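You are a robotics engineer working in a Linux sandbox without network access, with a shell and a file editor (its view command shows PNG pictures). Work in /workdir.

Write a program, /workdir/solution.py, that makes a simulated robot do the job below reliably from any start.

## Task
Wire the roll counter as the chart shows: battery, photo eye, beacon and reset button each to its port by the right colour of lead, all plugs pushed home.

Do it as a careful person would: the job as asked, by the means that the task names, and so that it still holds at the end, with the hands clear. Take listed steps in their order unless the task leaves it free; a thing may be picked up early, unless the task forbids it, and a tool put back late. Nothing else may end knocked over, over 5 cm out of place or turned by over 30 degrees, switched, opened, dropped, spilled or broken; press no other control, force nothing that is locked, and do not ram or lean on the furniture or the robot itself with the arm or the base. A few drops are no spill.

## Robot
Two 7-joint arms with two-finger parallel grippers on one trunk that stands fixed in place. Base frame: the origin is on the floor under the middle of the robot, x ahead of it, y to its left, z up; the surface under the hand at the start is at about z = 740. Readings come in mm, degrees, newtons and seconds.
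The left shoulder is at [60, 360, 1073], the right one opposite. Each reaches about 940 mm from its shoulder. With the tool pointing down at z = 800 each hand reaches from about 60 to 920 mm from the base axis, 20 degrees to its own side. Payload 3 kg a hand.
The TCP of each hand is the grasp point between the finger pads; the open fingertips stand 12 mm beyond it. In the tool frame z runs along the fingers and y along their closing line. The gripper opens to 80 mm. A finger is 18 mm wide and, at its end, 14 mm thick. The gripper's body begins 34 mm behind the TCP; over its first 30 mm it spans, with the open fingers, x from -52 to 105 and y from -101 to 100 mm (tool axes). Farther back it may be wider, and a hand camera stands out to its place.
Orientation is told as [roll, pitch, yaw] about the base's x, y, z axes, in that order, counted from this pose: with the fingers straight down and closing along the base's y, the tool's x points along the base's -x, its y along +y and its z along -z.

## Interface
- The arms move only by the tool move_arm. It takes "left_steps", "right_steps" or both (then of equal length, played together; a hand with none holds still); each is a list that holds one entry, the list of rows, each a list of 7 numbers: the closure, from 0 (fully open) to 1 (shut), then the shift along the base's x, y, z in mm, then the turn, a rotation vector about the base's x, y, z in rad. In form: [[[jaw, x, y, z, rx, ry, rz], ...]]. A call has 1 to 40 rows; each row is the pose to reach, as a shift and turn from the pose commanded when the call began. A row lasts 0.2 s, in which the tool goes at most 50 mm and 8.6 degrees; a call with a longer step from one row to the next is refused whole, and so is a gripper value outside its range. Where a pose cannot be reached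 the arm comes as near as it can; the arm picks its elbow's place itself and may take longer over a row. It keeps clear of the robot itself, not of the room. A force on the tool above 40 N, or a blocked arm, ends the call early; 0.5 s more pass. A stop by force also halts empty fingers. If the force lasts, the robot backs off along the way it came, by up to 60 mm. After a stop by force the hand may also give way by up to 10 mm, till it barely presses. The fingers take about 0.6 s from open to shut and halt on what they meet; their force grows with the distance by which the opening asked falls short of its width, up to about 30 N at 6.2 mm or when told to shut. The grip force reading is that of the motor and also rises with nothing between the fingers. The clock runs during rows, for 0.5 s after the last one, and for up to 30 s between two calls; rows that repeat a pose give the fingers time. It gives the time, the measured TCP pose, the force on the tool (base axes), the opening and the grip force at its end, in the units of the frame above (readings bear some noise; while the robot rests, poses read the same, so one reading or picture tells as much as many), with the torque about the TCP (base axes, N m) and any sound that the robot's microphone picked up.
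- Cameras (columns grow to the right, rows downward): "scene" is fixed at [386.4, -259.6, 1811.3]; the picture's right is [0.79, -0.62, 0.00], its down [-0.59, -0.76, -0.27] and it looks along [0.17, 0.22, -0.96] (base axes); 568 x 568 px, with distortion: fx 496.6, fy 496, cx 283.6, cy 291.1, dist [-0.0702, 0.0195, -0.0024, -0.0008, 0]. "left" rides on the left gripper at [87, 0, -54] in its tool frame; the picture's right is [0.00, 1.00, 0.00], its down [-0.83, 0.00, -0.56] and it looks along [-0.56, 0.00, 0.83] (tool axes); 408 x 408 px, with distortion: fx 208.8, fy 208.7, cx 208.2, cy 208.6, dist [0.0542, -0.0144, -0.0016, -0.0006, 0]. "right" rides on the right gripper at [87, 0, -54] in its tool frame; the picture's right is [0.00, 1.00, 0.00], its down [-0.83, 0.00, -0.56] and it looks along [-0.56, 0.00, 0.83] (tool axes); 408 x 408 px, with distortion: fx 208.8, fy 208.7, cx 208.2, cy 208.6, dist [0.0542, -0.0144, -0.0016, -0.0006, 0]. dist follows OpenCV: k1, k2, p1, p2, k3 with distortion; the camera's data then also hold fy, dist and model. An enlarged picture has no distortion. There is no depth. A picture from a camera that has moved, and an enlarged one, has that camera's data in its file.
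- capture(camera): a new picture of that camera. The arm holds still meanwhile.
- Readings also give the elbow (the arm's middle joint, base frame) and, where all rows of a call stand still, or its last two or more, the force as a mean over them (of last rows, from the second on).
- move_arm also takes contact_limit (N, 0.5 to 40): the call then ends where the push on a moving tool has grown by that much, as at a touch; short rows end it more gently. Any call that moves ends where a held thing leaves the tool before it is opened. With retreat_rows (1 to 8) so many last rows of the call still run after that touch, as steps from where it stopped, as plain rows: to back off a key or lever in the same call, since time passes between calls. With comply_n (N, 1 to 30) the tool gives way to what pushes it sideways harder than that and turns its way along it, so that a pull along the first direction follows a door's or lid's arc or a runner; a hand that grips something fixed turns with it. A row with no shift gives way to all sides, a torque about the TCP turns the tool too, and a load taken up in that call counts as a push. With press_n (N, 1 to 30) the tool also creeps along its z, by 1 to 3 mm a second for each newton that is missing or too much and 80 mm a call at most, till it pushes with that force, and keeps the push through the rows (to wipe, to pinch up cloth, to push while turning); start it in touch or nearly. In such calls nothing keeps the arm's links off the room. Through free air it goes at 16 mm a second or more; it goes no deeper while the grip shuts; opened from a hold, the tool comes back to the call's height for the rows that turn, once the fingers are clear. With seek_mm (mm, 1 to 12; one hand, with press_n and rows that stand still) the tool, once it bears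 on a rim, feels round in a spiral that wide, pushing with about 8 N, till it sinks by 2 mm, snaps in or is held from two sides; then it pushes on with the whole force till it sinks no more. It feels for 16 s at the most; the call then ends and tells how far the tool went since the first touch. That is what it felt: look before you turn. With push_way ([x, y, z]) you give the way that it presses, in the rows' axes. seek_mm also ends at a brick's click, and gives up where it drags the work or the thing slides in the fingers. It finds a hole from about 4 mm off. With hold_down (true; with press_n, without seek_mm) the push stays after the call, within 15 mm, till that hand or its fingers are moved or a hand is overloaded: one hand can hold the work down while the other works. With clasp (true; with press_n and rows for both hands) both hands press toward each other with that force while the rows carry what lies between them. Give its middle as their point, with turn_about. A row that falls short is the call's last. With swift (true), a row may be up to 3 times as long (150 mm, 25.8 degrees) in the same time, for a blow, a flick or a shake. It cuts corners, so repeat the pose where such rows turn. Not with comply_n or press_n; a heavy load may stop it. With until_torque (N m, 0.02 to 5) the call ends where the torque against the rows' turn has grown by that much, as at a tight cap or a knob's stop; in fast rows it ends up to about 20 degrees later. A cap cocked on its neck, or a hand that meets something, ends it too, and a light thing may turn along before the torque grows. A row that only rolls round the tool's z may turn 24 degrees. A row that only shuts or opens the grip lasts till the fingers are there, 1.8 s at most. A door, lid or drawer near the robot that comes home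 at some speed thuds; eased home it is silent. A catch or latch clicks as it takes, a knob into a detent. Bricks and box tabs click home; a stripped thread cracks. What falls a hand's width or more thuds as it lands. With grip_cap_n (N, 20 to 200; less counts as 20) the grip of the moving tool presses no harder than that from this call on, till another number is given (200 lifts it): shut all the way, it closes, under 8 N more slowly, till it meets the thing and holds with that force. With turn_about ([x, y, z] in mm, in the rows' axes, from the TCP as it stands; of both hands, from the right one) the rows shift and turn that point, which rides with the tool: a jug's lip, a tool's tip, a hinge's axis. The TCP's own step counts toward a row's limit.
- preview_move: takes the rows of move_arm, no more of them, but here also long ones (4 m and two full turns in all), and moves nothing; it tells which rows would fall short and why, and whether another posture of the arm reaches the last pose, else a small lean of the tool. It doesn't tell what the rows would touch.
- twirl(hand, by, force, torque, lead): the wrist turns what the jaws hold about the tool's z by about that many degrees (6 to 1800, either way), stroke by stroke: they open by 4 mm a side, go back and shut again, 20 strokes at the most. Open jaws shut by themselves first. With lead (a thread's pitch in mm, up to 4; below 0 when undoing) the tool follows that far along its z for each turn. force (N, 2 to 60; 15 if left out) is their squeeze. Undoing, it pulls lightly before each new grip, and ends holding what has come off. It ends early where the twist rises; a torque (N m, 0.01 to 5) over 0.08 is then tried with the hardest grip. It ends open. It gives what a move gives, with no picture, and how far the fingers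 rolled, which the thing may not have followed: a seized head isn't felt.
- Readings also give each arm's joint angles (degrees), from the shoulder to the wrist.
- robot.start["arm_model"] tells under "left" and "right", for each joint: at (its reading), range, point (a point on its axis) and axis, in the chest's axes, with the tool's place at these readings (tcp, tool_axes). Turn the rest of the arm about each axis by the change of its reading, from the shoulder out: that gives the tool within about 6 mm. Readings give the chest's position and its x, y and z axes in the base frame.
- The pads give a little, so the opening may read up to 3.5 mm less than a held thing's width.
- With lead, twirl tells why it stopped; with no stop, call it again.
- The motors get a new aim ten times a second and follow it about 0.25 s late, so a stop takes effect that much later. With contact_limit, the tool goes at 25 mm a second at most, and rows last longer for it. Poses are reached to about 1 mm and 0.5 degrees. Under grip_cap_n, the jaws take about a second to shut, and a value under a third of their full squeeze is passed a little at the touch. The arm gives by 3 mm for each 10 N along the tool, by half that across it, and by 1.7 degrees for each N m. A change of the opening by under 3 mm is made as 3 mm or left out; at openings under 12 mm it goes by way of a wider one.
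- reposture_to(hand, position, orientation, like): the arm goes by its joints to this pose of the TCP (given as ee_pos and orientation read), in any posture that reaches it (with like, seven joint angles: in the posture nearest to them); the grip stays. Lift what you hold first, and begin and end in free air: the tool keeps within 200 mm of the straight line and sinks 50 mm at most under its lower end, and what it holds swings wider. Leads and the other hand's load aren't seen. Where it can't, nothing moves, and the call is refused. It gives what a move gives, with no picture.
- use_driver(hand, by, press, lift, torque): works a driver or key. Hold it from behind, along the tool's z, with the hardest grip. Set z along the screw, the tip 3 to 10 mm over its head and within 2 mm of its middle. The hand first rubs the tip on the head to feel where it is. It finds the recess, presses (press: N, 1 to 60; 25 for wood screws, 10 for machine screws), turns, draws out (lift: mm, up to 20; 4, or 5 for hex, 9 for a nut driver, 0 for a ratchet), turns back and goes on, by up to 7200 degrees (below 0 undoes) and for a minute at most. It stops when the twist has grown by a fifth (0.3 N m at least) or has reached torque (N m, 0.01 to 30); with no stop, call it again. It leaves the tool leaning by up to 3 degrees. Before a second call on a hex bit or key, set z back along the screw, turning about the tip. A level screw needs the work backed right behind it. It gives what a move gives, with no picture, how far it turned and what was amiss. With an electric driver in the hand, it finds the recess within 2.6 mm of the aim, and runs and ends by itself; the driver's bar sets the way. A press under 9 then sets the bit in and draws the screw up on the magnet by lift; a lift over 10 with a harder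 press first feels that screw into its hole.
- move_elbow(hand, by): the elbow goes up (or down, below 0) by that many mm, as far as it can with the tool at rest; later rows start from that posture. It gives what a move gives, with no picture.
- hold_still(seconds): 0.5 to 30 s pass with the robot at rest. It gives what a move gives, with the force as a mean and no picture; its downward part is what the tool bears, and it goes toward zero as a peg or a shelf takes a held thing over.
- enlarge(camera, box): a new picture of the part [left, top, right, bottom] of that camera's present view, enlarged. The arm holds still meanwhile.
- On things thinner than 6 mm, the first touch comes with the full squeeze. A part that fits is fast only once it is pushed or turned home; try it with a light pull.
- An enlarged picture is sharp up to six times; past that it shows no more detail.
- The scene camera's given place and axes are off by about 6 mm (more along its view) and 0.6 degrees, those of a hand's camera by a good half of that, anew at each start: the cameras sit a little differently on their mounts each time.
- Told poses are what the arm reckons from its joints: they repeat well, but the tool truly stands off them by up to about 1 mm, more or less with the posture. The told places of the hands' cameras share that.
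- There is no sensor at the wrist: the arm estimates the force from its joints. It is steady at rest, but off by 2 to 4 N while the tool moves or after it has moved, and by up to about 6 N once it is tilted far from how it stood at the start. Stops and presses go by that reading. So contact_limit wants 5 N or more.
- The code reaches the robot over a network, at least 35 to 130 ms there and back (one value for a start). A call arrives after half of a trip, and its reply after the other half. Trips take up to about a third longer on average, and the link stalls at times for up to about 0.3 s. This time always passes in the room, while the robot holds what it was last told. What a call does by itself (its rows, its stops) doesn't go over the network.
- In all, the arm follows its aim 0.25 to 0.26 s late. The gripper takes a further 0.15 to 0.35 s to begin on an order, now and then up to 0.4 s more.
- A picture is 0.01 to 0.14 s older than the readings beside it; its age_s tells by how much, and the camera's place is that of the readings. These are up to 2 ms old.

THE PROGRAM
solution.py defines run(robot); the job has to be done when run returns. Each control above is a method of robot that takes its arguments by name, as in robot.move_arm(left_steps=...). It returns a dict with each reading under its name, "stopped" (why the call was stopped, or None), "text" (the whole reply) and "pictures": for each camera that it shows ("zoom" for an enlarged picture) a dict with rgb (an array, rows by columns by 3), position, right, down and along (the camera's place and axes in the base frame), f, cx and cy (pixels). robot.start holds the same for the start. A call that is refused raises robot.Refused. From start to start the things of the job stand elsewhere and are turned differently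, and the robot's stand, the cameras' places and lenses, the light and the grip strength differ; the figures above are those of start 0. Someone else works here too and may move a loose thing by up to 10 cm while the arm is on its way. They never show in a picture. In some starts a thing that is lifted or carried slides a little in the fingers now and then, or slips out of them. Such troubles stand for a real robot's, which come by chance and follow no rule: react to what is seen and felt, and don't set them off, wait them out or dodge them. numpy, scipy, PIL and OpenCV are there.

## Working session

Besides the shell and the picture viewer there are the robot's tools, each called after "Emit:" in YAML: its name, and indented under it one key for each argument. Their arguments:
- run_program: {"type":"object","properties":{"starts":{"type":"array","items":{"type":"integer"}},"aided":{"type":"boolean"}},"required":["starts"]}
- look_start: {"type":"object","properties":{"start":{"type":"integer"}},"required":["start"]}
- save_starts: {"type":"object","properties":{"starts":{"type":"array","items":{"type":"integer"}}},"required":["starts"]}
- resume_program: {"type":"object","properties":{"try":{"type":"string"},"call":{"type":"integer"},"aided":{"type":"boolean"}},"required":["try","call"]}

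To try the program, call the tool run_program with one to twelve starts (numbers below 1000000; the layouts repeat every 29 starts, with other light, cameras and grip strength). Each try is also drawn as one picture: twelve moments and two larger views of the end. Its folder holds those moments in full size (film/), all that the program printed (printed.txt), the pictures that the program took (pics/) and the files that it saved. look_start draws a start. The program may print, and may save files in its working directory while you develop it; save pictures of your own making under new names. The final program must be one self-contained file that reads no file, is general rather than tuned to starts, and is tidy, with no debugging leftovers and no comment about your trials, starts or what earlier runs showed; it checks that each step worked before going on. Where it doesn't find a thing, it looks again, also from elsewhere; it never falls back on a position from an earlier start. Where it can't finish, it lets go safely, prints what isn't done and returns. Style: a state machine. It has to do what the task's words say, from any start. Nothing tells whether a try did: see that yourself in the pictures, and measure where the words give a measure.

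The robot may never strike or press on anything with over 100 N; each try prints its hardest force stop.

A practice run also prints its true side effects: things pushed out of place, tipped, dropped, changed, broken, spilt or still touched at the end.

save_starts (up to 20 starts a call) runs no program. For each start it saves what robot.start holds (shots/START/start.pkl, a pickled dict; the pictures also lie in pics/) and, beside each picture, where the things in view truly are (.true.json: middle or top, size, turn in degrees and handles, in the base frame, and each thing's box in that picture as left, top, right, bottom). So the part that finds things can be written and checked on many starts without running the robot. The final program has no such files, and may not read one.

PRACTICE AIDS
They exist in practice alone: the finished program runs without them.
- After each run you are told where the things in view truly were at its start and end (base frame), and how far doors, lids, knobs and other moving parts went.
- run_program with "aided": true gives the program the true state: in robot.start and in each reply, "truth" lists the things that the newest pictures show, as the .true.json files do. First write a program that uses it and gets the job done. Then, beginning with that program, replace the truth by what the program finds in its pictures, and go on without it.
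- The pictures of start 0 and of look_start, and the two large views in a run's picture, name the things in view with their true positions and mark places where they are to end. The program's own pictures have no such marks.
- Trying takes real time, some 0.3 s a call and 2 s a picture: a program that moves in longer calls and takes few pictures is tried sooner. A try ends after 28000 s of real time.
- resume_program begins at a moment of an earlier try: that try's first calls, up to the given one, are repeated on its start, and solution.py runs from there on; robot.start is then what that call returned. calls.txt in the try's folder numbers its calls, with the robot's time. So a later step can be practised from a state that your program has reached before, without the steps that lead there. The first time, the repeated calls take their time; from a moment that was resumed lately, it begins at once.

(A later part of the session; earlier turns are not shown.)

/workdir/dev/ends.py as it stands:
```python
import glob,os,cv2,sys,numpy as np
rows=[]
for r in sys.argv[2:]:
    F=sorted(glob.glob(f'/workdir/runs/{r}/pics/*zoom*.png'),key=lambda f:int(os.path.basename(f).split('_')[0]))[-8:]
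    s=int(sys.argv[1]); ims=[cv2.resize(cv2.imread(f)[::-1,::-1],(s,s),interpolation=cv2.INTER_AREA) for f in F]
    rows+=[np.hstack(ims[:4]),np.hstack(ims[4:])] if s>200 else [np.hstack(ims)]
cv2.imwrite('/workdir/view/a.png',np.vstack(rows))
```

View /workdir/view/a.png

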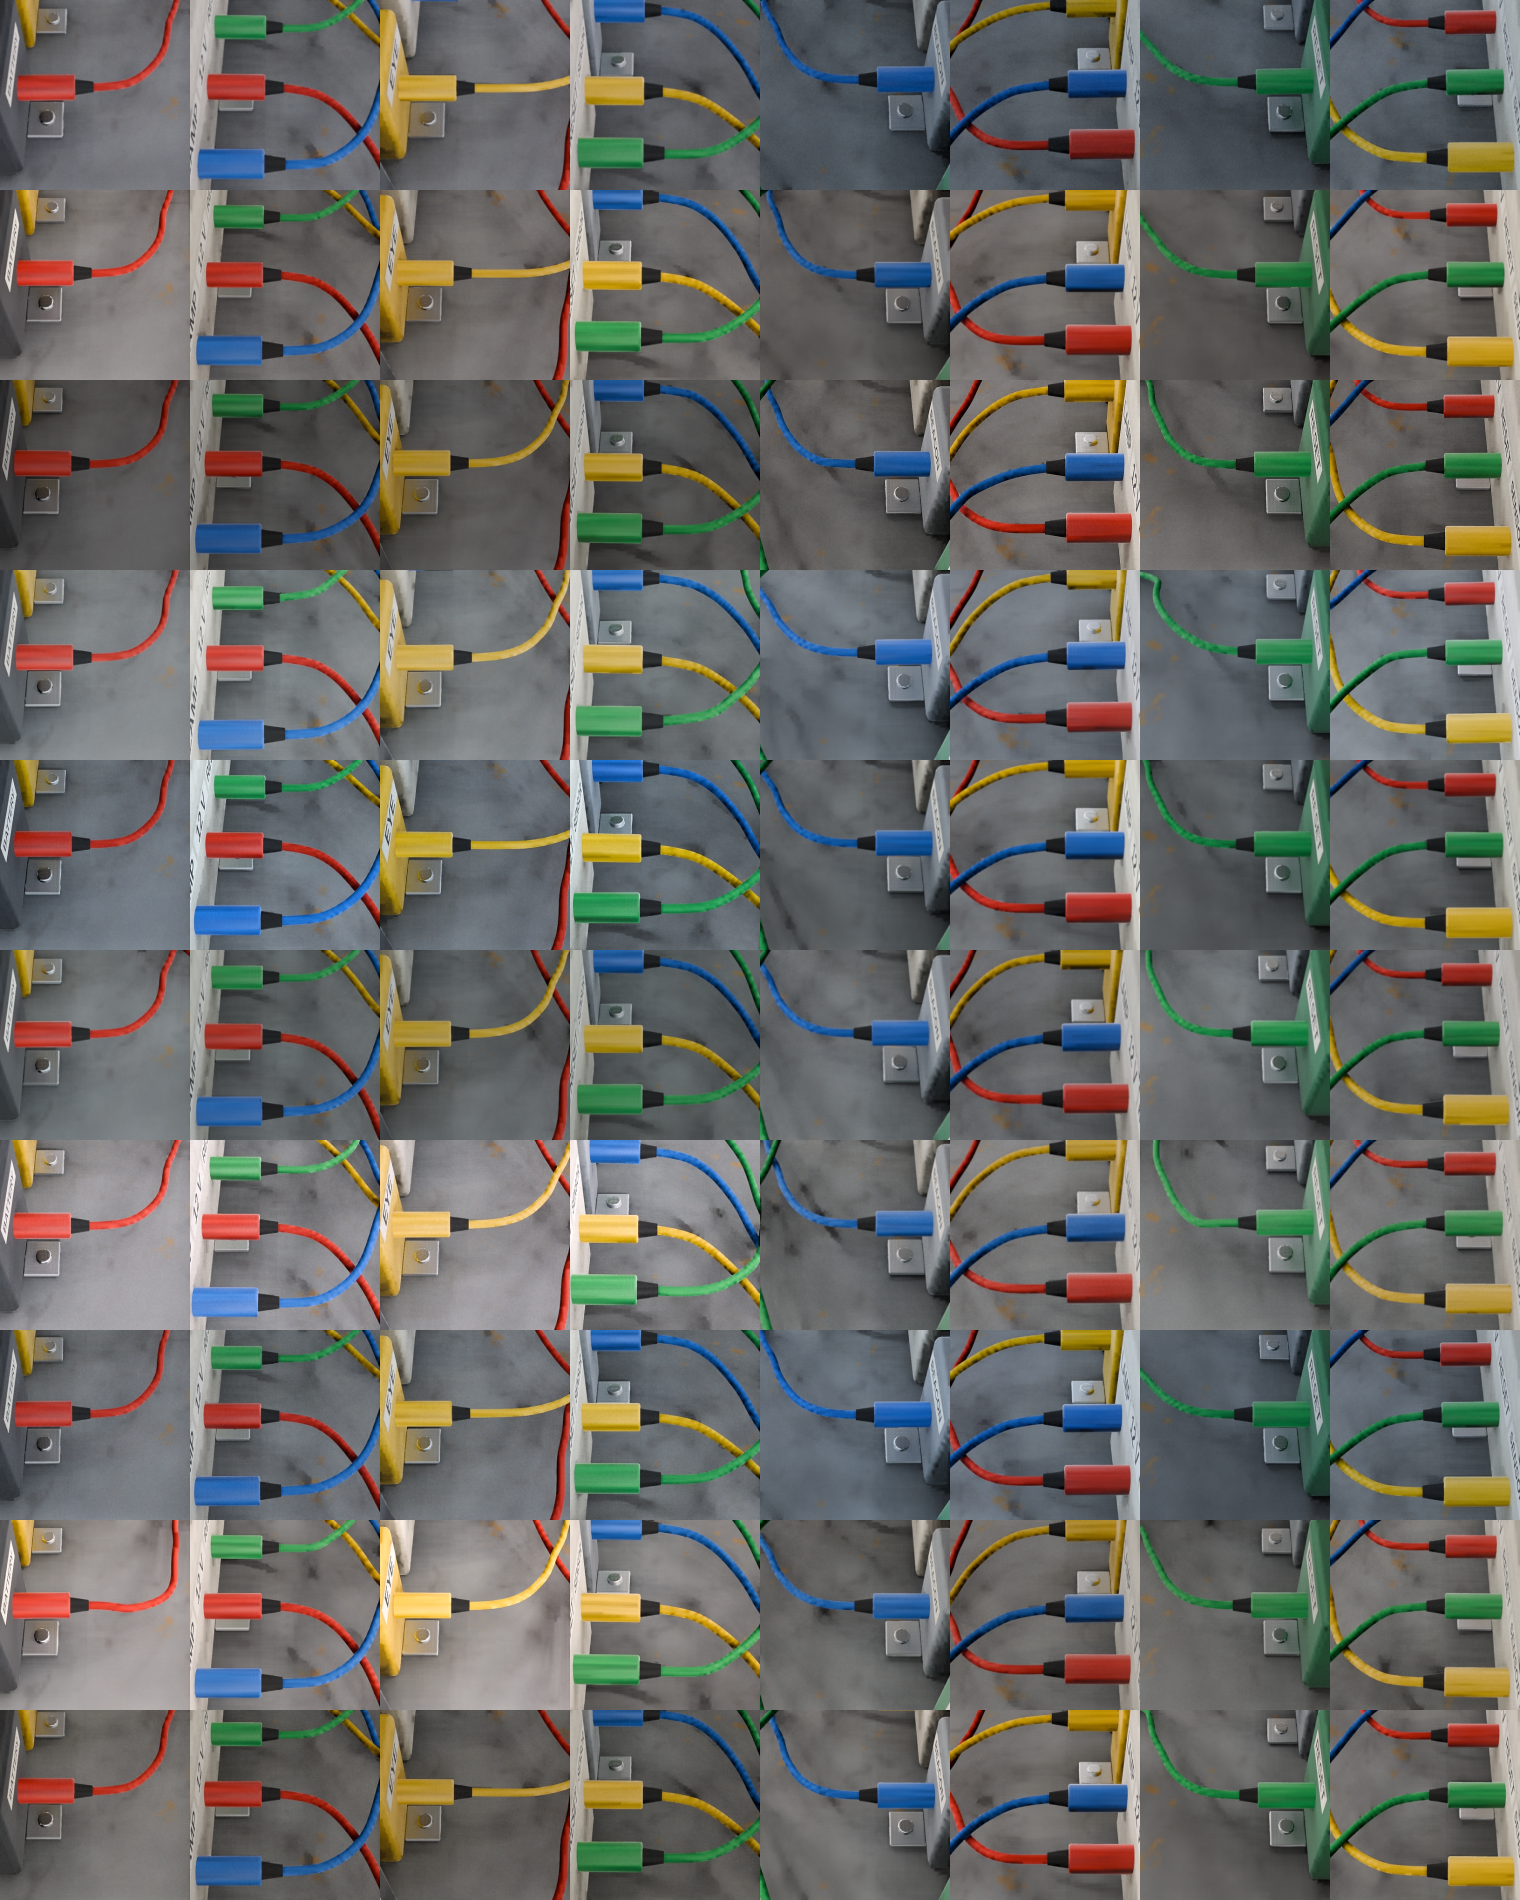

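Emit:
run_program:
  starts: [438638,42000,326160,262210,723086,464248,52090,398279,852212,725996]

```text
start 438638: the program ran to its end; ended at 483 s after 350 calls; force stops 0; side effects: none; picture: runs/055_start438638/film.png
truly, at the start (base frame, mm): blue lead middle [621.0, -461.0, 743.0]; blue plug middle [710.0, -383.0, 747.0], turned -59.0 degrees; blue plug middle [732.0, -421.0, 747.0], turned -59.0 degrees; red lead middle [619.0, 426.0, 743.0]; red plug middle [730.0, 396.0, 747.0], turned -116.0 degrees; red plug middle [711.0, 356.0, 747.0], turned -116.0 degrees; green lead middle [778.0, -225.0, 743.0]; green plug middle [904.0, -213.0, 747.0], turned -116.0 degrees; green plug middle [885.0, -253.0, 747.0], turned -116.0 degrees; yellow lead middle [756.0, 357.0, 747.0]; yellow plug middle [873.0, 365.0, 747.0], turned -97.0 degrees; yellow plug middle [868.0, 322.0, 747.0], turned -97.0 degrees
truly, at the end (base frame, mm): blue lead middle [610.0, 13.0, 770.0]; blue plug middle [697.0, -93.0, 780.0], turned -90.0 degrees; blue plug middle [697.0, 118.0, 780.0], turned -90.0 degrees; red lead middle [627.0, 168.0, 766.0]; red plug middle [695.0, 275.0, 780.0], turned -89.0 degrees; red plug middle [695.0, 73.0, 780.0], turned -90.0 degrees; green lead middle [614.0, -69.0, 766.0]; green plug middle [705.0, -175.0, 780.0], turned -90.0 degrees; green plug middle [705.0, 28.0, 780.0], turned -90.0 degrees; yellow lead middle [610.0, 91.0, 769.0]; yellow plug middle [697.0, -17.0, 780.0], turned -90.0 degrees; yellow plug middle [697.0, 193.0, 780.0], turned -90.0 degrees

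start 42000: the program ran to its end; ended at 448 s after 338 calls; force stops 0; side effects: none; picture: runs/055_start42000/film.png
truly, at the start (base frame, mm): blue lead middle [703.0, -533.0, 743.0]; blue plug middle [821.0, -525.0, 747.0], turned -98.0 degrees; blue plug middle [815.0, -568.0, 747.0], turned -98.0 degrees; red lead middle [566.0, 297.0, 743.0]; red plug middle [675.0, 258.0, 747.0], turned -121.0 degrees; red plug middle [653.0, 220.0, 747.0], turned -121.0 degrees; green lead middle [691.0, -444.0, 743.0]; green plug middle [806.0, -395.0, 747.0], turned -76.0 degrees; green plug middle [817.0, -438.0, 747.0], turned -77.0 degrees; yellow lead middle [685.0, 380.0, 743.0]; yellow plug middle [803.0, 376.0, 747.0], turned -102.0 degrees; yellow plug middle [793.0, 333.0, 747.0], turned -102.0 degrees
truly, at the end (base frame, mm): blue lead middle [612.0, -136.0, 769.0]; blue plug middle [697.0, -242.0, 780.0], turned -91.0 degrees; blue plug middle [697.0, -32.0, 780.0], turned -90.0 degrees; red lead middle [614.0, 20.0, 766.0]; red plug middle [695.0, -77.0, 780.0], turned -90.0 degrees; red plug middle [695.0, 125.0, 780.0], turned -90.0 degrees; green lead middle [605.0, -225.0, 770.0]; green plug middle [705.0, -325.0, 780.0], turned -90.0 degrees; green plug middle [705.0, -122.0, 780.0], turned -90.0 degrees; yellow lead middle [601.0, -52.0, 768.0]; yellow plug middle [697.0, -167.0, 779.0], turned -90.0 degrees; yellow plug middle [697.0, 43.0, 780.0], turned -90.0 degrees

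start 326160: the program ran to its end; ended at 425 s after 310 calls; force stops 0; side effects: none; picture: runs/055_start326160/film.png
truly, at the start (base frame, mm): blue lead middle [603.0, -496.0, 743.0]; blue plug middle [715.0, -459.0, 747.0], turned -83.0 degrees; blue plug middle [721.0, -503.0, 747.0], turned -83.0 degrees; red lead middle [768.0, 200.0, 792.0]; red plug middle [829.0, 266.0, 747.0], turned -57.0 degrees; red plug middle [853.0, 229.0, 747.0], turned -57.0 degrees; green lead middle [559.0, -307.0, 743.0]; green plug middle [678.0, -347.0, 747.0], turned -119.0 degrees; green plug middle [657.0, -386.0, 747.0], turned -119.0 degrees; yellow lead middle [658.0, 299.0, 743.0]; yellow plug middle [748.0, 375.0, 747.0], turned -60.0 degrees; yellow plug middle [770.0, 337.0, 747.0], turned -60.0 degrees
truly, at the end (base frame, mm): blue lead middle [612.0, -87.0, 769.0]; blue plug middle [697.0, -193.0, 780.0], turned -90.0 degrees; blue plug middle [697.0, 18.0, 780.0], turned -90.0 degrees; red lead middle [625.0, 69.0, 771.0]; red plug middle [695.0, -27.0, 780.0], turned -90.0 degrees; red plug middle [695.0, 175.0, 780.0], turned -89.0 degrees; green lead middle [607.0, -174.0, 769.0]; green plug middle [705.0, -275.0, 780.0], turned -90.0 degrees; green plug middle [705.0, -72.0, 780.0], turned -90.0 degrees; yellow lead middle [602.0, -7.0, 769.0]; yellow plug middle [697.0, -117.0, 780.0], turned -90.0 degrees; yellow plug middle [697.0, 93.0, 780.0], turned -89.0 degrees

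start 262210: the program ran to its end; ended at 412 s after 311 calls; force stops 1, the hardest at 40 N; side effects: none; picture: runs/055_start262210/film.png
truly, at the start (base frame, mm): blue lead middle [796.0, -354.0, 743.0]; blue plug middle [900.0, -306.0, 747.0], turned -113.0 degrees; blue plug middle [883.0, -346.0, 747.0], turned -113.0 degrees; red lead middle [796.0, 330.0, 743.0]; red plug middle [912.0, 326.0, 747.0], turned -103.0 degrees; red plug middle [902.0, 283.0, 747.0], turned -103.0 degrees; green lead middle [616.0, -353.0, 743.0]; green plug middle [736.0, -315.0, 747.0], turned -83.0 degrees; green plug middle [742.0, -359.0, 747.0], turned -83.0 degrees; yellow lead middle [628.0, 368.0, 743.0]; yellow plug middle [714.0, 448.0, 747.0], turned -58.0 degrees; yellow plug middle [737.0, 411.0, 747.0], turned -58.0 degrees
truly, at the end (base frame, mm): blue lead middle [617.0, -35.0, 769.0]; blue plug middle [697.0, -143.0, 780.0], turned -90.0 degrees; blue plug middle [697.0, 67.0, 780.0], turned -90.0 degrees; red lead middle [614.0, 123.0, 761.0]; red plug middle [695.0, 23.0, 780.0], turned -90.0 degrees; red plug middle [695.0, 225.0, 780.0], turned -90.0 degrees; green lead middle [608.0, -123.0, 769.0]; green plug middle [705.0, -225.0, 780.0], turned -90.0 degrees; green plug middle [705.0, -22.0, 780.0], turned -90.0 degrees; yellow lead middle [612.0, 38.0, 766.0]; yellow plug middle [697.0, -67.0, 780.0], turned -90.0 degrees; yellow plug middle [697.0, 143.0, 780.0], turned -89.0 degrees

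start 723086: the program ran to its end; ended at 381 s after 283 calls; force stops 0; side effects: none; picture: runs/055_start723086/film.png
truly, at the start (base frame, mm): blue lead middle [622.0, -419.0, 743.0]; blue plug middle [739.0, -404.0, 747.0], turned -94.0 degrees; blue plug middle [736.0, -448.0, 747.0], turned -94.0 degrees; red lead middle [738.0, 290.0, 744.0]; red plug middle [848.0, 299.0, 747.0], turned -85.0 degrees; red plug middle [852.0, 256.0, 747.0], turned -85.0 degrees; green lead middle [719.0, -290.0, 743.0]; yellow lead middle [775.0, 331.0, 743.0]; yellow plug middle [876.0, 393.0, 747.0], turned -69.0 degrees; yellow plug middle [891.0, 352.0, 747.0], turned -69.0 degrees
truly, at the end (base frame, mm): blue lead middle [609.0, -37.0, 770.0]; blue plug middle [697.0, -143.0, 780.0], turned -90.0 degrees; blue plug middle [697.0, 68.0, 780.0], turned -90.0 degrees; red lead middle [615.0, 123.0, 761.0]; red plug middle [695.0, 23.0, 780.0], turned -90.0 degrees; red plug middle [695.0, 225.0, 780.0], turned -90.0 degrees; green lead middle [611.0, -122.0, 767.0]; green plug middle [705.0, -225.0, 780.0], turned -90.0 degrees; green plug middle [705.0, -22.0, 780.0], turned -90.0 degrees; yellow lead middle [609.0, 40.0, 768.0]; yellow plug middle [697.0, -67.0, 780.0], turned -91.0 degrees; yellow plug middle [697.0, 143.0, 780.0], turned -90.0 degrees

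start 464248: the program ran to its end; ended at 482 s after 354 calls; force stops 0; side effects: none; picture: runs/055_start464248/film.png
truly, at the start (base frame, mm): blue lead middle [591.0, -362.0, 743.0]; blue plug middle [703.0, -325.0, 747.0], turned -83.0 degrees; blue plug middle [709.0, -369.0, 747.0], turned -83.0 degrees; red lead middle [720.0, 389.0, 743.0]; red plug middle [834.0, 410.0, 747.0], turned -89.0 degrees; red plug middle [833.0, 366.0, 747.0], turned -90.0 degrees; green lead middle [697.0, -287.0, 743.0]; green plug middle [805.0, -229.0, 747.0], turned -65.0 degrees; green plug middle [824.0, -269.0, 747.0], turned -65.0 degrees; yellow lead middle [680.0, 408.0, 745.0]; yellow plug middle [759.0, 499.0, 747.0], turned -51.0 degrees; yellow plug middle [785.0, 458.0, 747.0], turned -52.0 degrees
truly, at the end (base frame, mm): blue lead middle [610.0, 13.0, 770.0]; blue plug middle [697.0, -93.0, 780.0], turned -90.0 degrees; red lead middle [616.0, 170.0, 765.0]; red plug middle [695.0, 73.0, 780.0], turned -90.0 degrees; red plug middle [695.0, 275.0, 780.0], turned -90.0 degrees; green lead middle [610.0, -74.0, 770.0]; green plug middle [705.0, -175.0, 780.0], turned -90.0 degrees; green plug middle [705.0, 28.0, 780.0], turned -90.0 degrees; yellow lead middle [604.0, 98.0, 769.0]; yellow plug middle [697.0, 193.0, 780.0], turned 90.0 degrees; yellow plug middle [697.0, -17.0, 780.0], turned 89.0 degrees

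start 52090: the program ran to its end; ended at 446 s after 322 calls; force stops 0; side effects: none; picture: runs/055_start52090/film.png
truly, at the start (base frame, mm): blue lead middle [781.0, -413.0, 743.0]; blue plug middle [890.0, -367.0, 747.0], turned -78.0 degrees; blue plug middle [899.0, -410.0, 747.0], turned -78.0 degrees; red lead middle [831.0, 286.0, 744.0]; red plug middle [917.0, 342.0, 747.0], turned -69.0 degrees; red plug middle [933.0, 301.0, 747.0], turned -69.0 degrees; green lead middle [690.0, -302.0, 743.0]; green plug middle [814.0, -282.0, 747.0], turned -91.0 degrees; green plug middle [814.0, -326.0, 747.0], turned -91.0 degrees; yellow lead middle [737.0, 439.0, 743.0]; yellow plug middle [823.0, 521.0, 747.0], turned -57.0 degrees; yellow plug middle [847.0, 484.0, 747.0], turned -57.0 degrees
truly, at the end (base frame, mm): blue lead middle [611.0, 13.0, 770.0]; blue plug middle [697.0, -93.0, 780.0], turned -90.0 degrees; blue plug middle [697.0, 117.0, 780.0], turned -90.0 degrees; red lead middle [623.0, 160.0, 772.0]; red plug middle [695.0, 73.0, 780.0], turned -90.0 degrees; red plug middle [695.0, 275.0, 780.0], turned -90.0 degrees; green lead middle [608.0, -73.0, 769.0]; green plug middle [705.0, -175.0, 780.0], turned -90.0 degrees; green plug middle [705.0, 28.0, 780.0], turned -90.0 degrees; yellow lead middle [604.0, 91.0, 770.0]; yellow plug middle [697.0, -17.0, 780.0], turned -90.0 degrees; yellow plug middle [697.0, 193.0, 780.0], turned -90.0 degrees

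start 398279: the program ran to its end; ended at 356 s after 281 calls; force stops 0; side effects: none; picture: runs/055_start398279/film.png
truly, at the start (base frame, mm): blue lead middle [534.0, -443.0, 742.0]; blue plug middle [650.0, -421.0, 747.0], turned -90.0 degrees; blue plug middle [650.0, -465.0, 747.0], turned -90.0 degrees; red lead middle [546.0, 300.0, 743.0]; red plug middle [660.0, 281.0, 747.0], turned -110.0 degrees; red plug middle [644.0, 240.0, 747.0], turned -110.0 degrees; green lead middle [773.0, -428.0, 743.0]; green plug middle [856.0, -333.0, 747.0], turned -51.0 degrees; green plug middle [883.0, -368.0, 747.0], turned -51.0 degrees; yellow lead middle [685.0, 323.0, 743.0]; yellow plug middle [803.0, 330.0, 747.0], turned -97.0 degrees; yellow plug middle [798.0, 287.0, 747.0], turned -97.0 degrees
truly, at the end (base frame, mm): blue lead middle [611.0, -38.0, 769.0]; blue plug middle [697.0, -143.0, 780.0], turned -90.0 degrees; blue plug middle [697.0, 68.0, 780.0], turned -90.0 degrees; red lead middle [614.0, 123.0, 761.0]; red plug middle [695.0, 23.0, 780.0], turned -90.0 degrees; red plug middle [695.0, 225.0, 780.0], turned -90.0 degrees; green lead middle [612.0, -122.0, 765.0]; green plug middle [705.0, -225.0, 780.0], turned -90.0 degrees; green plug middle [705.0, -22.0, 780.0], turned -90.0 degrees; yellow lead middle [609.0, 40.0, 767.0]; yellow plug middle [697.0, -67.0, 780.0], turned -90.0 degrees; yellow plug middle [697.0, 143.0, 780.0], turned -89.0 degrees

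start 852212: the program ran to its end; ended at 369 s after 282 calls; force stops 0; side effects: none; picture: runs/055_start852212/film.png
truly, at the start (base frame, mm): blue lead middle [651.0, -547.0, 743.0]; blue plug middle [768.0, -526.0, 747.0], turned -91.0 degrees; blue plug middle [767.0, -570.0, 747.0], turned -91.0 degrees; red lead middle [670.0, 227.0, 743.0]; red plug middle [785.0, 237.0, 747.0], turned -96.0 degrees; red plug middle [781.0, 194.0, 747.0], turned -96.0 degrees; green lead middle [779.0, -367.0, 743.0]; green plug middle [883.0, -312.0, 747.0], turned -113.0 degrees; green plug middle [866.0, -352.0, 747.0], turned -113.0 degrees; yellow lead middle [792.0, 267.0, 743.0]; yellow plug middle [866.0, 233.0, 747.0], turned -79.0 degrees; yellow plug middle [874.0, 190.0, 747.0], turned -79.0 degrees
truly, at the end (base frame, mm): blue lead middle [612.0, -137.0, 767.0]; blue plug middle [697.0, -243.0, 780.0], turned -90.0 degrees; blue plug middle [697.0, -32.0, 780.0], turned -90.0 degrees; red lead middle [610.0, 25.0, 765.0]; red plug middle [695.0, -77.0, 780.0], turned -90.0 degrees; red plug middle [695.0, 125.0, 780.0], turned -89.0 degrees; green lead middle [620.0, -225.0, 766.0]; green plug middle [705.0, -325.0, 780.0], turned -90.0 degrees; green plug middle [705.0, -122.0, 780.0], turned -90.0 degrees; yellow lead middle [622.0, -58.0, 770.0]; yellow plug middle [697.0, -167.0, 779.0], turned -91.0 degrees; yellow plug middle [697.0, 43.0, 780.0], turned -89.0 degrees

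start 725996: the program ran to its end; ended at 471 s after 356 calls; force stops 0; side effects: none; picture: runs/055_start725996/film.png
truly, at the start (base frame, mm): blue lead middle [754.0, -509.0, 743.0]; blue plug middle [845.0, -433.0, 747.0], turned -61.0 degrees; blue plug middle [866.0, -471.0, 747.0], turned -61.0 degrees; red lead middle [646.0, 302.0, 743.0]; red plug middle [752.0, 349.0, 747.0], turned -77.0 degrees; red plug middle [762.0, 307.0, 747.0], turned -77.0 degrees; green lead middle [605.0, -272.0, 743.0]; green plug middle [724.0, -315.0, 747.0], turned -120.0 degrees; green plug middle [702.0, -353.0, 747.0], turned -120.0 degrees; yellow lead middle [761.0, 374.0, 743.0]; yellow plug middle [840.0, 359.0, 747.0], turned -66.0 degrees; yellow plug middle [857.0, 319.0, 747.0], turned -66.0 degrees
truly, at the end (base frame, mm): blue lead middle [611.0, -37.0, 768.0]; blue plug middle [697.0, -143.0, 780.0], turned -90.0 degrees; blue plug middle [697.0, 68.0, 780.0], turned -90.0 degrees; red lead middle [612.0, 123.0, 763.0]; red plug middle [695.0, 23.0, 780.0], turned -90.0 degrees; red plug middle [695.0, 225.0, 780.0], turned -90.0 degrees; green lead middle [610.0, -123.0, 768.0]; green plug middle [705.0, -225.0, 780.0], turned -90.0 degrees; green plug middle [705.0, -22.0, 780.0], turned -90.0 degrees; yellow lead middle [622.0, 38.0, 768.0]; yellow plug middle [697.0, -67.0, 780.0], turned -90.0 degrees; yellow plug middle [697.0, 143.0, 780.0], turned -89.0 degrees
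```

```bash
cd /workdir; wc -c runs/055_*/printed.txt; grep -v -E "^[0-9]+ [0-9.]+ s [a-z_]+$" runs/055_start262210/calls.txt | head; python3 dev/ends.py 190 $(for s in 438638 42000 326160 262210 723086 464248 52090 398279 852212 725996; do echo 055_start$s; done)
```

```text
0 runs/055_start262210/printed.txt
0 runs/055_start326160/printed.txt
0 runs/055_start398279/printed.txt
0 runs/055_start42000/printed.txt
0 runs/055_start438638/printed.txt
0 runs/055_start464248/printed.txt
0 runs/055_start52090/printed.txt
0 runs/055_start723086/printed.txt
0 runs/055_start725996/printed.txt
0 runs/055_start852212/printed.txt
0 total
```

View /workdir/view/a.png

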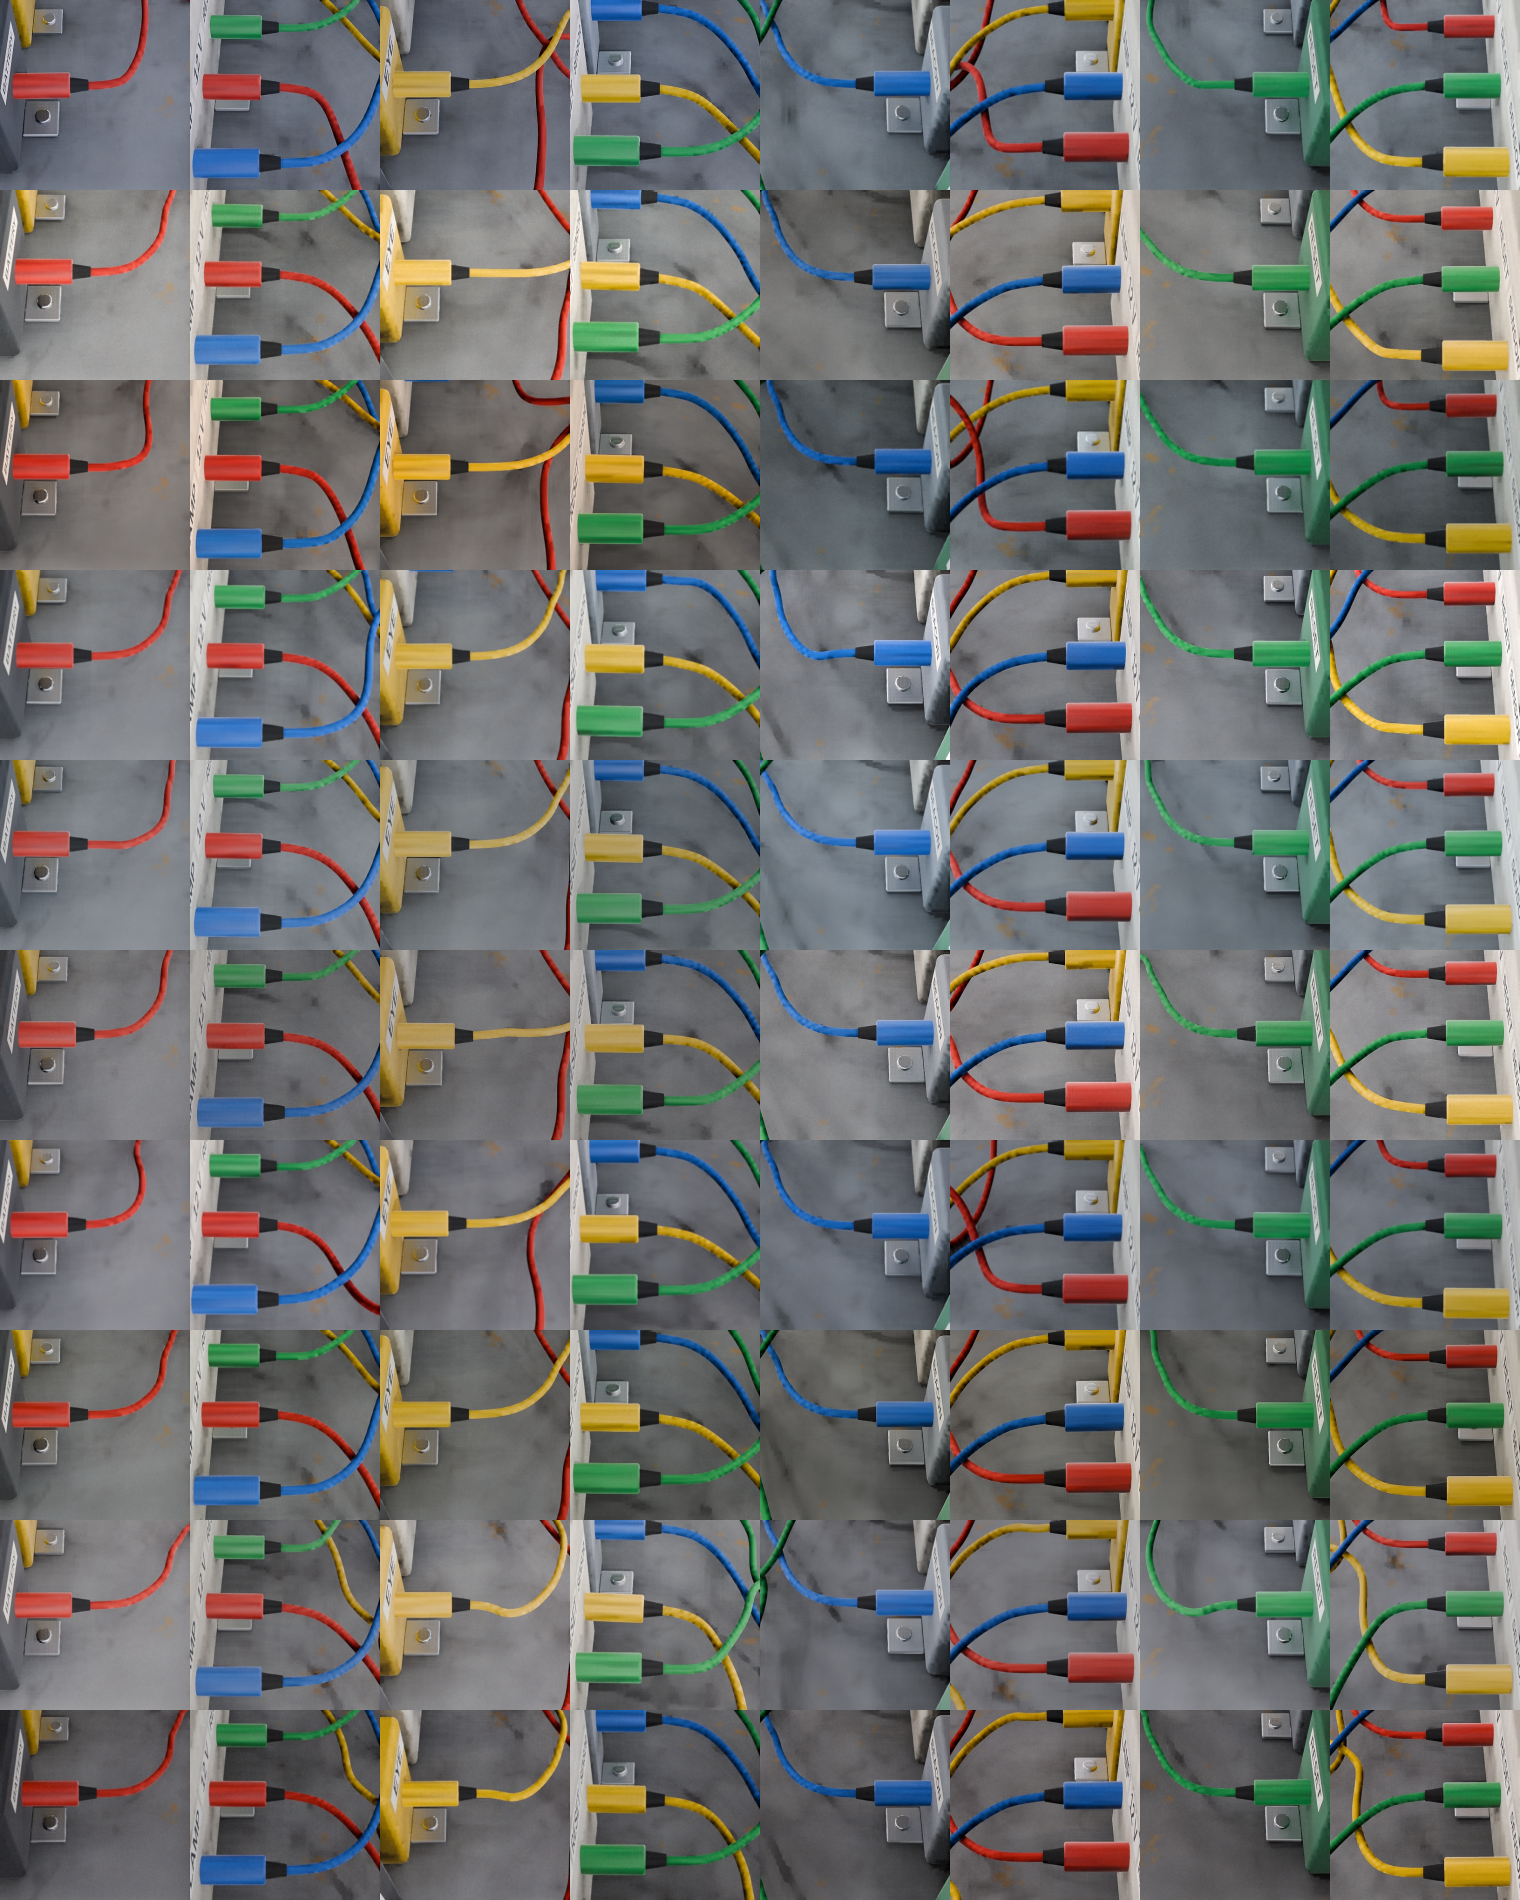

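Emit:
run_program:
  starts: [339066,837585,457313,467620,33365,924645,449981,649121,750408,799744]

```text
start 339066: the program ran to its end; ended at 376 s after 296 calls; force stops 0; side effects: none; picture: runs/056_start339066/film.png
truly, at the start (base frame, mm): blue lead middle [744.0, -500.0, 743.0]; blue plug middle [861.0, -501.0, 747.0], turned -100.0 degrees; blue plug middle [855.0, -543.0, 747.0], turned -102.0 degrees; red lead middle [563.0, 275.0, 743.0]; red plug middle [667.0, 231.0, 747.0], turned -121.0 degrees; red plug middle [648.0, 194.0, 747.0], turned -125.0 degrees; green lead middle [713.0, -401.0, 743.0]; green plug middle [848.0, -414.0, 747.0], turned -100.0 degrees; green plug middle [819.0, -445.0, 747.0], turned -100.0 degrees; yellow lead middle [606.0, 343.0, 743.0]; yellow plug middle [725.0, 332.0, 747.0], turned -103.0 degrees; yellow plug middle [712.0, 299.0, 747.0], turned -105.0 degrees
truly, at the end (base frame, mm): blue lead middle [609.0, -138.0, 770.0]; blue plug middle [697.0, -243.0, 780.0], turned -90.0 degrees; blue plug middle [697.0, -33.0, 780.0], turned -90.0 degrees; red lead middle [617.0, 20.0, 766.0]; red plug middle [695.0, -77.0, 780.0], turned -90.0 degrees; red plug middle [695.0, 125.0, 780.0], turned -90.0 degrees; green lead middle [613.0, -222.0, 764.0]; green plug middle [705.0, -325.0, 780.0], turned -90.0 degrees; green plug middle [705.0, -122.0, 780.0], turned -90.0 degrees; yellow lead middle [602.0, -53.0, 768.0]; yellow plug middle [697.0, -167.0, 780.0], turned -90.0 degrees; yellow plug middle [697.0, 43.0, 780.0], turned -90.0 degrees

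start 837585: the program ran to its end; ended at 411 s after 302 calls; force stops 0; side effects: none; picture: runs/056_start837585/film.png
truly, at the start (base frame, mm): blue lead middle [700.0, -374.0, 743.0]; blue plug middle [814.0, -407.0, 747.0], turned -117.0 degrees; blue plug middle [794.0, -446.0, 747.0], turned -117.0 degrees; red lead middle [771.0, 278.0, 743.0]; red plug middle [871.0, 283.0, 747.0], turned -74.0 degrees; red plug middle [883.0, 241.0, 747.0], turned -74.0 degrees; green lead middle [567.0, -333.0, 744.0]; green plug middle [690.0, -305.0, 747.0], turned -88.0 degrees; green plug middle [691.0, -350.0, 748.0], turned -87.0 degrees; yellow lead middle [603.0, 379.0, 743.0]; yellow plug middle [708.0, 431.0, 747.0], turned -75.0 degrees; yellow plug middle [720.0, 389.0, 747.0], turned -75.0 degrees
truly, at the end (base frame, mm): blue lead middle [609.0, -38.0, 770.0]; blue plug middle [697.0, -143.0, 780.0], turned -90.0 degrees; blue plug middle [697.0, 67.0, 780.0], turned -90.0 degrees; red lead middle [615.0, 122.0, 761.0]; red plug middle [695.0, 23.0, 780.0], turned -90.0 degrees; red plug middle [695.0, 225.0, 780.0], turned -90.0 degrees; green lead middle [608.0, -123.0, 769.0]; green plug middle [705.0, -225.0, 780.0], turned -90.0 degrees; green plug middle [705.0, -22.0, 780.0], turned -90.0 degrees; yellow lead middle [610.0, 39.0, 768.0]; yellow plug middle [697.0, -67.0, 780.0], turned -90.0 degrees; yellow plug middle [697.0, 143.0, 780.0], turned -90.0 degrees

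start 457313: the program ran to its end; ended at 366 s after 288 calls; force stops 0; side effects: none; picture: runs/056_start457313/film.png
truly, at the start (base frame, mm): blue lead middle [744.0, -487.0, 743.0]; blue plug middle [848.0, -432.0, 747.0], turned -73.0 degrees; blue plug middle [861.0, -474.0, 747.0], turned -73.0 degrees; red lead middle [545.0, 250.0, 743.0]; red plug middle [655.0, 286.0, 747.0], turned -82.0 degrees; red plug middle [661.0, 243.0, 747.0], turned -82.0 degrees; green lead middle [720.0, -327.0, 743.0]; green plug middle [843.0, -311.0, 747.0], turned -119.0 degrees; green plug middle [822.0, -350.0, 747.0], turned -119.0 degrees; yellow lead middle [804.0, 368.0, 743.0]; yellow plug middle [919.0, 340.0, 747.0], turned -114.0 degrees; yellow plug middle [901.0, 300.0, 747.0], turned -114.0 degrees
truly, at the end (base frame, mm): blue lead middle [611.0, -87.0, 768.0]; blue plug middle [697.0, -193.0, 780.0], turned -90.0 degrees; blue plug middle [697.0, 18.0, 780.0], turned -90.0 degrees; red lead middle [614.0, 73.0, 760.0]; red plug middle [695.0, -27.0, 780.0], turned -90.0 degrees; red plug middle [695.0, 175.0, 780.0], turned -90.0 degrees; green lead middle [618.0, -178.0, 767.0]; green plug middle [705.0, -275.0, 780.0], turned -90.0 degrees; green plug middle [705.0, -72.0, 780.0], turned -90.0 degrees; yellow lead middle [611.0, -11.0, 766.0]; yellow plug middle [697.0, -117.0, 780.0], turned -90.0 degrees; yellow plug middle [697.0, 93.0, 780.0], turned -89.0 degrees

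start 467620: the program ran to its end; ended at 495 s after 346 calls; force stops 0; side effects: none; picture: runs/056_start467620/film.png
truly, at the start (base frame, mm): blue lead middle [629.0, -430.0, 743.0]; blue plug middle [745.0, -412.0, 747.0], turned -92.0 degrees; blue plug middle [744.0, -456.0, 747.0], turned -92.0 degrees; red lead middle [771.0, 275.0, 743.0]; red plug middle [865.0, 292.0, 747.0], turned -62.0 degrees; red plug middle [886.0, 254.0, 747.0], turned -62.0 degrees; green lead middle [754.0, -287.0, 743.0]; green plug middle [881.0, -304.0, 747.0], turned -125.0 degrees; green plug middle [856.0, -340.0, 747.0], turned -125.0 degrees; yellow lead middle [701.0, 388.0, 743.0]; yellow plug middle [786.0, 471.0, 747.0], turned -56.0 degrees; yellow plug middle [810.0, 434.0, 747.0], turned -56.0 degrees
truly, at the end (base frame, mm): blue lead middle [609.0, -38.0, 770.0]; blue plug middle [697.0, -143.0, 780.0], turned -90.0 degrees; blue plug middle [697.0, 68.0, 780.0], turned -90.0 degrees; red lead middle [617.0, 122.0, 764.0]; red plug middle [695.0, 23.0, 780.0], turned -90.0 degrees; red plug middle [695.0, 225.0, 780.0], turned -90.0 degrees; green lead middle [612.0, -119.0, 767.0]; green plug middle [705.0, -225.0, 780.0], turned -90.0 degrees; green plug middle [705.0, -22.0, 780.0], turned -90.0 degrees; yellow lead middle [611.0, 39.0, 767.0]; yellow plug middle [697.0, -67.0, 780.0], turned -90.0 degrees; yellow plug middle [697.0, 143.0, 780.0], turned -89.0 degrees

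start 33365: the program ran to its end; ended at 475 s after 340 calls; force stops 0; side effects: none; picture: runs/056_start33365/film.png
truly, at the start (base frame, mm): blue lead middle [770.0, -466.0, 744.0]; blue plug middle [889.0, -449.0, 747.0], turned -93.0 degrees; blue plug middle [882.0, -492.0, 747.0], turned -91.0 degrees; red lead middle [593.0, 277.0, 743.0]; red plug middle [703.0, 241.0, 747.0], turned -119.0 degrees; red plug middle [682.0, 203.0, 747.0], turned -119.0 degrees; green lead middle [749.0, -427.0, 744.0]; green plug middle [860.0, -365.0, 747.0], turned -70.0 degrees; green plug middle [873.0, -407.0, 747.0], turned -71.0 degrees; yellow lead middle [802.0, 222.0, 743.0]; yellow plug middle [884.0, 304.0, 747.0], turned -54.0 degrees; yellow plug middle [910.0, 269.0, 747.0], turned -54.0 degrees
truly, at the end (base frame, mm): blue lead middle [610.0, -138.0, 770.0]; blue plug middle [697.0, -243.0, 780.0], turned -90.0 degrees; blue plug middle [697.0, -33.0, 780.0], turned -90.0 degrees; red lead middle [614.0, 23.0, 760.0]; red plug middle [695.0, -77.0, 779.0], turned -90.0 degrees; red plug middle [695.0, 125.0, 780.0], turned -90.0 degrees; green lead middle [595.0, -225.0, 769.0]; green plug middle [705.0, -325.0, 780.0], turned 90.0 degrees; green plug middle [705.0, -122.0, 780.0], turned -92.0 degrees; yellow lead middle [609.0, -60.0, 770.0]; yellow plug middle [697.0, -167.0, 780.0], turned -90.0 degrees; yellow plug middle [697.0, 43.0, 780.0], turned -90.0 degrees

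start 924645: the program ran to its end; ended at 402 s after 294 calls; force stops 0; side effects: none; picture: runs/056_start924645/film.png
truly, at the start (base frame, mm): blue lead middle [791.0, -485.0, 743.0]; blue plug middle [877.0, -403.0, 747.0], turned -57.0 degrees; blue plug middle [900.0, -440.0, 747.0], turned -57.0 degrees; red lead middle [723.0, 308.0, 743.0]; red plug middle [835.0, 338.0, 747.0], turned -86.0 degrees; red plug middle [838.0, 294.0, 747.0], turned -86.0 degrees; green lead middle [791.0, -266.0, 743.0]; green plug middle [908.0, -240.0, 747.0], turned -120.0 degrees; green plug middle [886.0, -278.0, 747.0], turned -120.0 degrees; yellow lead middle [794.0, 392.0, 743.0]; yellow plug middle [904.0, 435.0, 747.0], turned -79.0 degrees; yellow plug middle [912.0, 392.0, 747.0], turned -79.0 degrees
truly, at the end (base frame, mm): blue lead middle [611.0, -36.0, 768.0]; blue plug middle [697.0, -143.0, 780.0], turned -90.0 degrees; blue plug middle [697.0, 68.0, 780.0], turned -90.0 degrees; red lead middle [615.0, 119.0, 766.0]; red plug middle [695.0, 23.0, 780.0], turned -90.0 degrees; red plug middle [695.0, 225.0, 780.0], turned -90.0 degrees; green lead middle [616.0, -118.0, 765.0]; green plug middle [705.0, -225.0, 780.0], turned -90.0 degrees; green plug middle [705.0, -22.0, 780.0], turned -90.0 degrees; yellow lead middle [602.0, 47.0, 768.0]; yellow plug middle [697.0, -67.0, 780.0], turned -90.0 degrees; yellow plug middle [697.0, 143.0, 780.0], turned -90.0 degrees

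start 449981: the program ran to its end; ended at 415 s after 298 calls; force stops 0; side effects: none; picture: runs/056_start449981/film.png
truly, at the start (base frame, mm): blue lead middle [797.0, -304.0, 743.0]; blue plug middle [907.0, -260.0, 747.0], turned -79.0 degrees; blue plug middle [915.0, -303.0, 747.0], turned -79.0 degrees; red lead middle [744.0, 446.0, 743.0]; red plug middle [855.0, 478.0, 747.0], turned -84.0 degrees; red plug middle [860.0, 435.0, 747.0], turned -84.0 degrees; green lead middle [601.0, -238.0, 743.0]; green plug middle [722.0, -202.0, 747.0], turned -84.0 degrees; green plug middle [727.0, -246.0, 747.0], turned -84.0 degrees; yellow lead middle [579.0, 551.0, 743.0]; yellow plug middle [697.0, 562.0, 747.0], turned -95.0 degrees; yellow plug middle [693.0, 518.0, 747.0], turned -95.0 degrees
truly, at the end (base frame, mm): blue lead middle [612.0, 63.0, 768.0]; blue plug middle [697.0, -43.0, 780.0], turned -90.0 degrees; blue plug middle [697.0, 167.0, 780.0], turned -90.0 degrees; red lead middle [615.0, 219.0, 765.0]; red plug middle [695.0, 123.0, 780.0], turned -90.0 degrees; red plug middle [695.0, 325.0, 780.0], turned -89.0 degrees; green lead middle [611.0, -23.0, 766.0]; green plug middle [705.0, -125.0, 780.0], turned -90.0 degrees; green plug middle [705.0, 78.0, 780.0], turned -90.0 degrees; yellow lead middle [600.0, 146.0, 767.0]; yellow plug middle [697.0, 33.0, 780.0], turned -90.0 degrees; yellow plug middle [697.0, 243.0, 780.0], turned -90.0 degrees

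start 649121: the program ran to its end; ended at 419 s after 310 calls; force stops 0; side effects: none; picture: runs/056_start649121/film.png
truly, at the start (base frame, mm): blue lead middle [616.0, -457.0, 743.0]; blue plug middle [728.0, -494.0, 747.0], turned -119.0 degrees; blue plug middle [707.0, -533.0, 747.0], turned -119.0 degrees; red lead middle [597.0, 190.0, 743.0]; red plug middle [693.0, 253.0, 747.0], turned -68.0 degrees; red plug middle [710.0, 213.0, 747.0], turned -68.0 degrees; green lead middle [783.0, -447.0, 743.0]; green plug middle [885.0, -381.0, 747.0], turned -67.0 degrees; green plug middle [902.0, -421.0, 747.0], turned -67.0 degrees; yellow lead middle [761.0, 264.0, 743.0]; yellow plug middle [869.0, 223.0, 747.0], turned -115.0 degrees; yellow plug middle [850.0, 184.0, 747.0], turned -115.0 degrees
truly, at the end (base frame, mm): blue lead middle [611.0, -137.0, 768.0]; blue plug middle [697.0, -243.0, 780.0], turned -90.0 degrees; blue plug middle [697.0, -33.0, 780.0], turned -90.0 degrees; red lead middle [615.0, 20.0, 766.0]; red plug middle [695.0, -77.0, 779.0], turned -90.0 degrees; red plug middle [695.0, 125.0, 780.0], turned -89.0 degrees; green lead middle [608.0, -230.0, 774.0]; green plug middle [705.0, -325.0, 780.0], turned -90.0 degrees; green plug middle [705.0, -122.0, 780.0], turned -90.0 degrees; yellow lead middle [601.0, -53.0, 768.0]; yellow plug middle [697.0, -167.0, 780.0], turned -91.0 degrees; yellow plug middle [697.0, 43.0, 780.0], turned -90.0 degrees

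start 750408: the program ran to its end; ended at 431 s after 317 calls; force stops 0; side effects: none; picture: runs/056_start750408/film.png
truly, at the start (base frame, mm): blue lead middle [558.0, -489.0, 743.0]; blue plug middle [674.0, -464.0, 747.0], turned -89.0 degrees; blue plug middle [675.0, -508.0, 747.0], turned -89.0 degrees; red lead middle [787.0, 255.0, 743.0]; red plug middle [896.0, 215.0, 747.0], turned -121.0 degrees; red plug middle [873.0, 177.0, 747.0], turned -121.0 degrees; green lead middle [585.0, -360.0, 743.0]; green plug middle [709.0, -341.0, 747.0], turned -91.0 degrees; green plug middle [708.0, -385.0, 747.0], turned -91.0 degrees; yellow lead middle [782.0, 315.0, 743.0]; yellow plug middle [872.0, 314.0, 747.0], turned -66.0 degrees; yellow plug middle [890.0, 274.0, 747.0], turned -66.0 degrees
truly, at the end (base frame, mm): blue lead middle [614.0, -86.0, 764.0]; blue plug middle [697.0, -193.0, 780.0], turned -90.0 degrees; red lead middle [613.0, 73.0, 762.0]; red plug middle [695.0, -27.0, 780.0], turned -90.0 degrees; red plug middle [695.0, 175.0, 780.0], turned -90.0 degrees; green lead middle [612.0, -172.0, 765.0]; green plug middle [705.0, -275.0, 780.0], turned -90.0 degrees; green plug middle [705.0, -72.0, 780.0], turned -90.0 degrees; yellow lead middle [618.0, -16.0, 765.0]; yellow plug middle [697.0, -117.0, 780.0], turned -90.0 degrees; yellow plug middle [697.0, 93.0, 780.0], turned -90.0 degrees

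start 799744: the program ran to its end; ended at 442 s after 322 calls; force stops 0; side effects: none; picture: runs/056_start799744/film.png
truly, at the start (base frame, mm): blue lead middle [818.0, -389.0, 743.0]; blue plug middle [927.0, -343.0, 747.0], turned -78.0 degrees; blue plug middle [936.0, -386.0, 747.0], turned -78.0 degrees; red lead middle [666.0, 376.0, 743.0]; red plug middle [779.0, 399.0, 747.0], turned -89.0 degrees; red plug middle [780.0, 355.0, 747.0], turned -89.0 degrees; green lead middle [756.0, -309.0, 743.0]; green plug middle [864.0, -243.0, 747.0], turned -69.0 degrees; green plug middle [879.0, -284.0, 747.0], turned -69.0 degrees; yellow lead middle [731.0, 533.0, 743.0]; yellow plug middle [839.0, 486.0, 747.0], turned -124.0 degrees; yellow plug middle [815.0, 449.0, 747.0], turned -124.0 degrees
truly, at the end (base frame, mm): blue lead middle [661.0, 13.0, 768.0]; blue plug middle [747.0, -93.0, 780.0], turned -90.0 degrees; blue plug middle [747.0, 118.0, 780.0], turned -90.0 degrees; red lead middle [664.0, 170.0, 765.0]; red plug middle [745.0, 73.0, 780.0], turned -90.0 degrees; red plug middle [745.0, 275.0, 780.0], turned -90.0 degrees; green lead middle [658.0, -74.0, 769.0]; green plug middle [755.0, -174.0, 780.0], turned -91.0 degrees; green plug middle [755.0, 28.0, 780.0], turned -90.0 degrees; yellow lead middle [651.0, 98.0, 768.0]; yellow plug middle [747.0, -17.0, 780.0], turned -90.0 degrees; yellow plug middle [747.0, 193.0, 780.0], turned -90.0 degrees
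```

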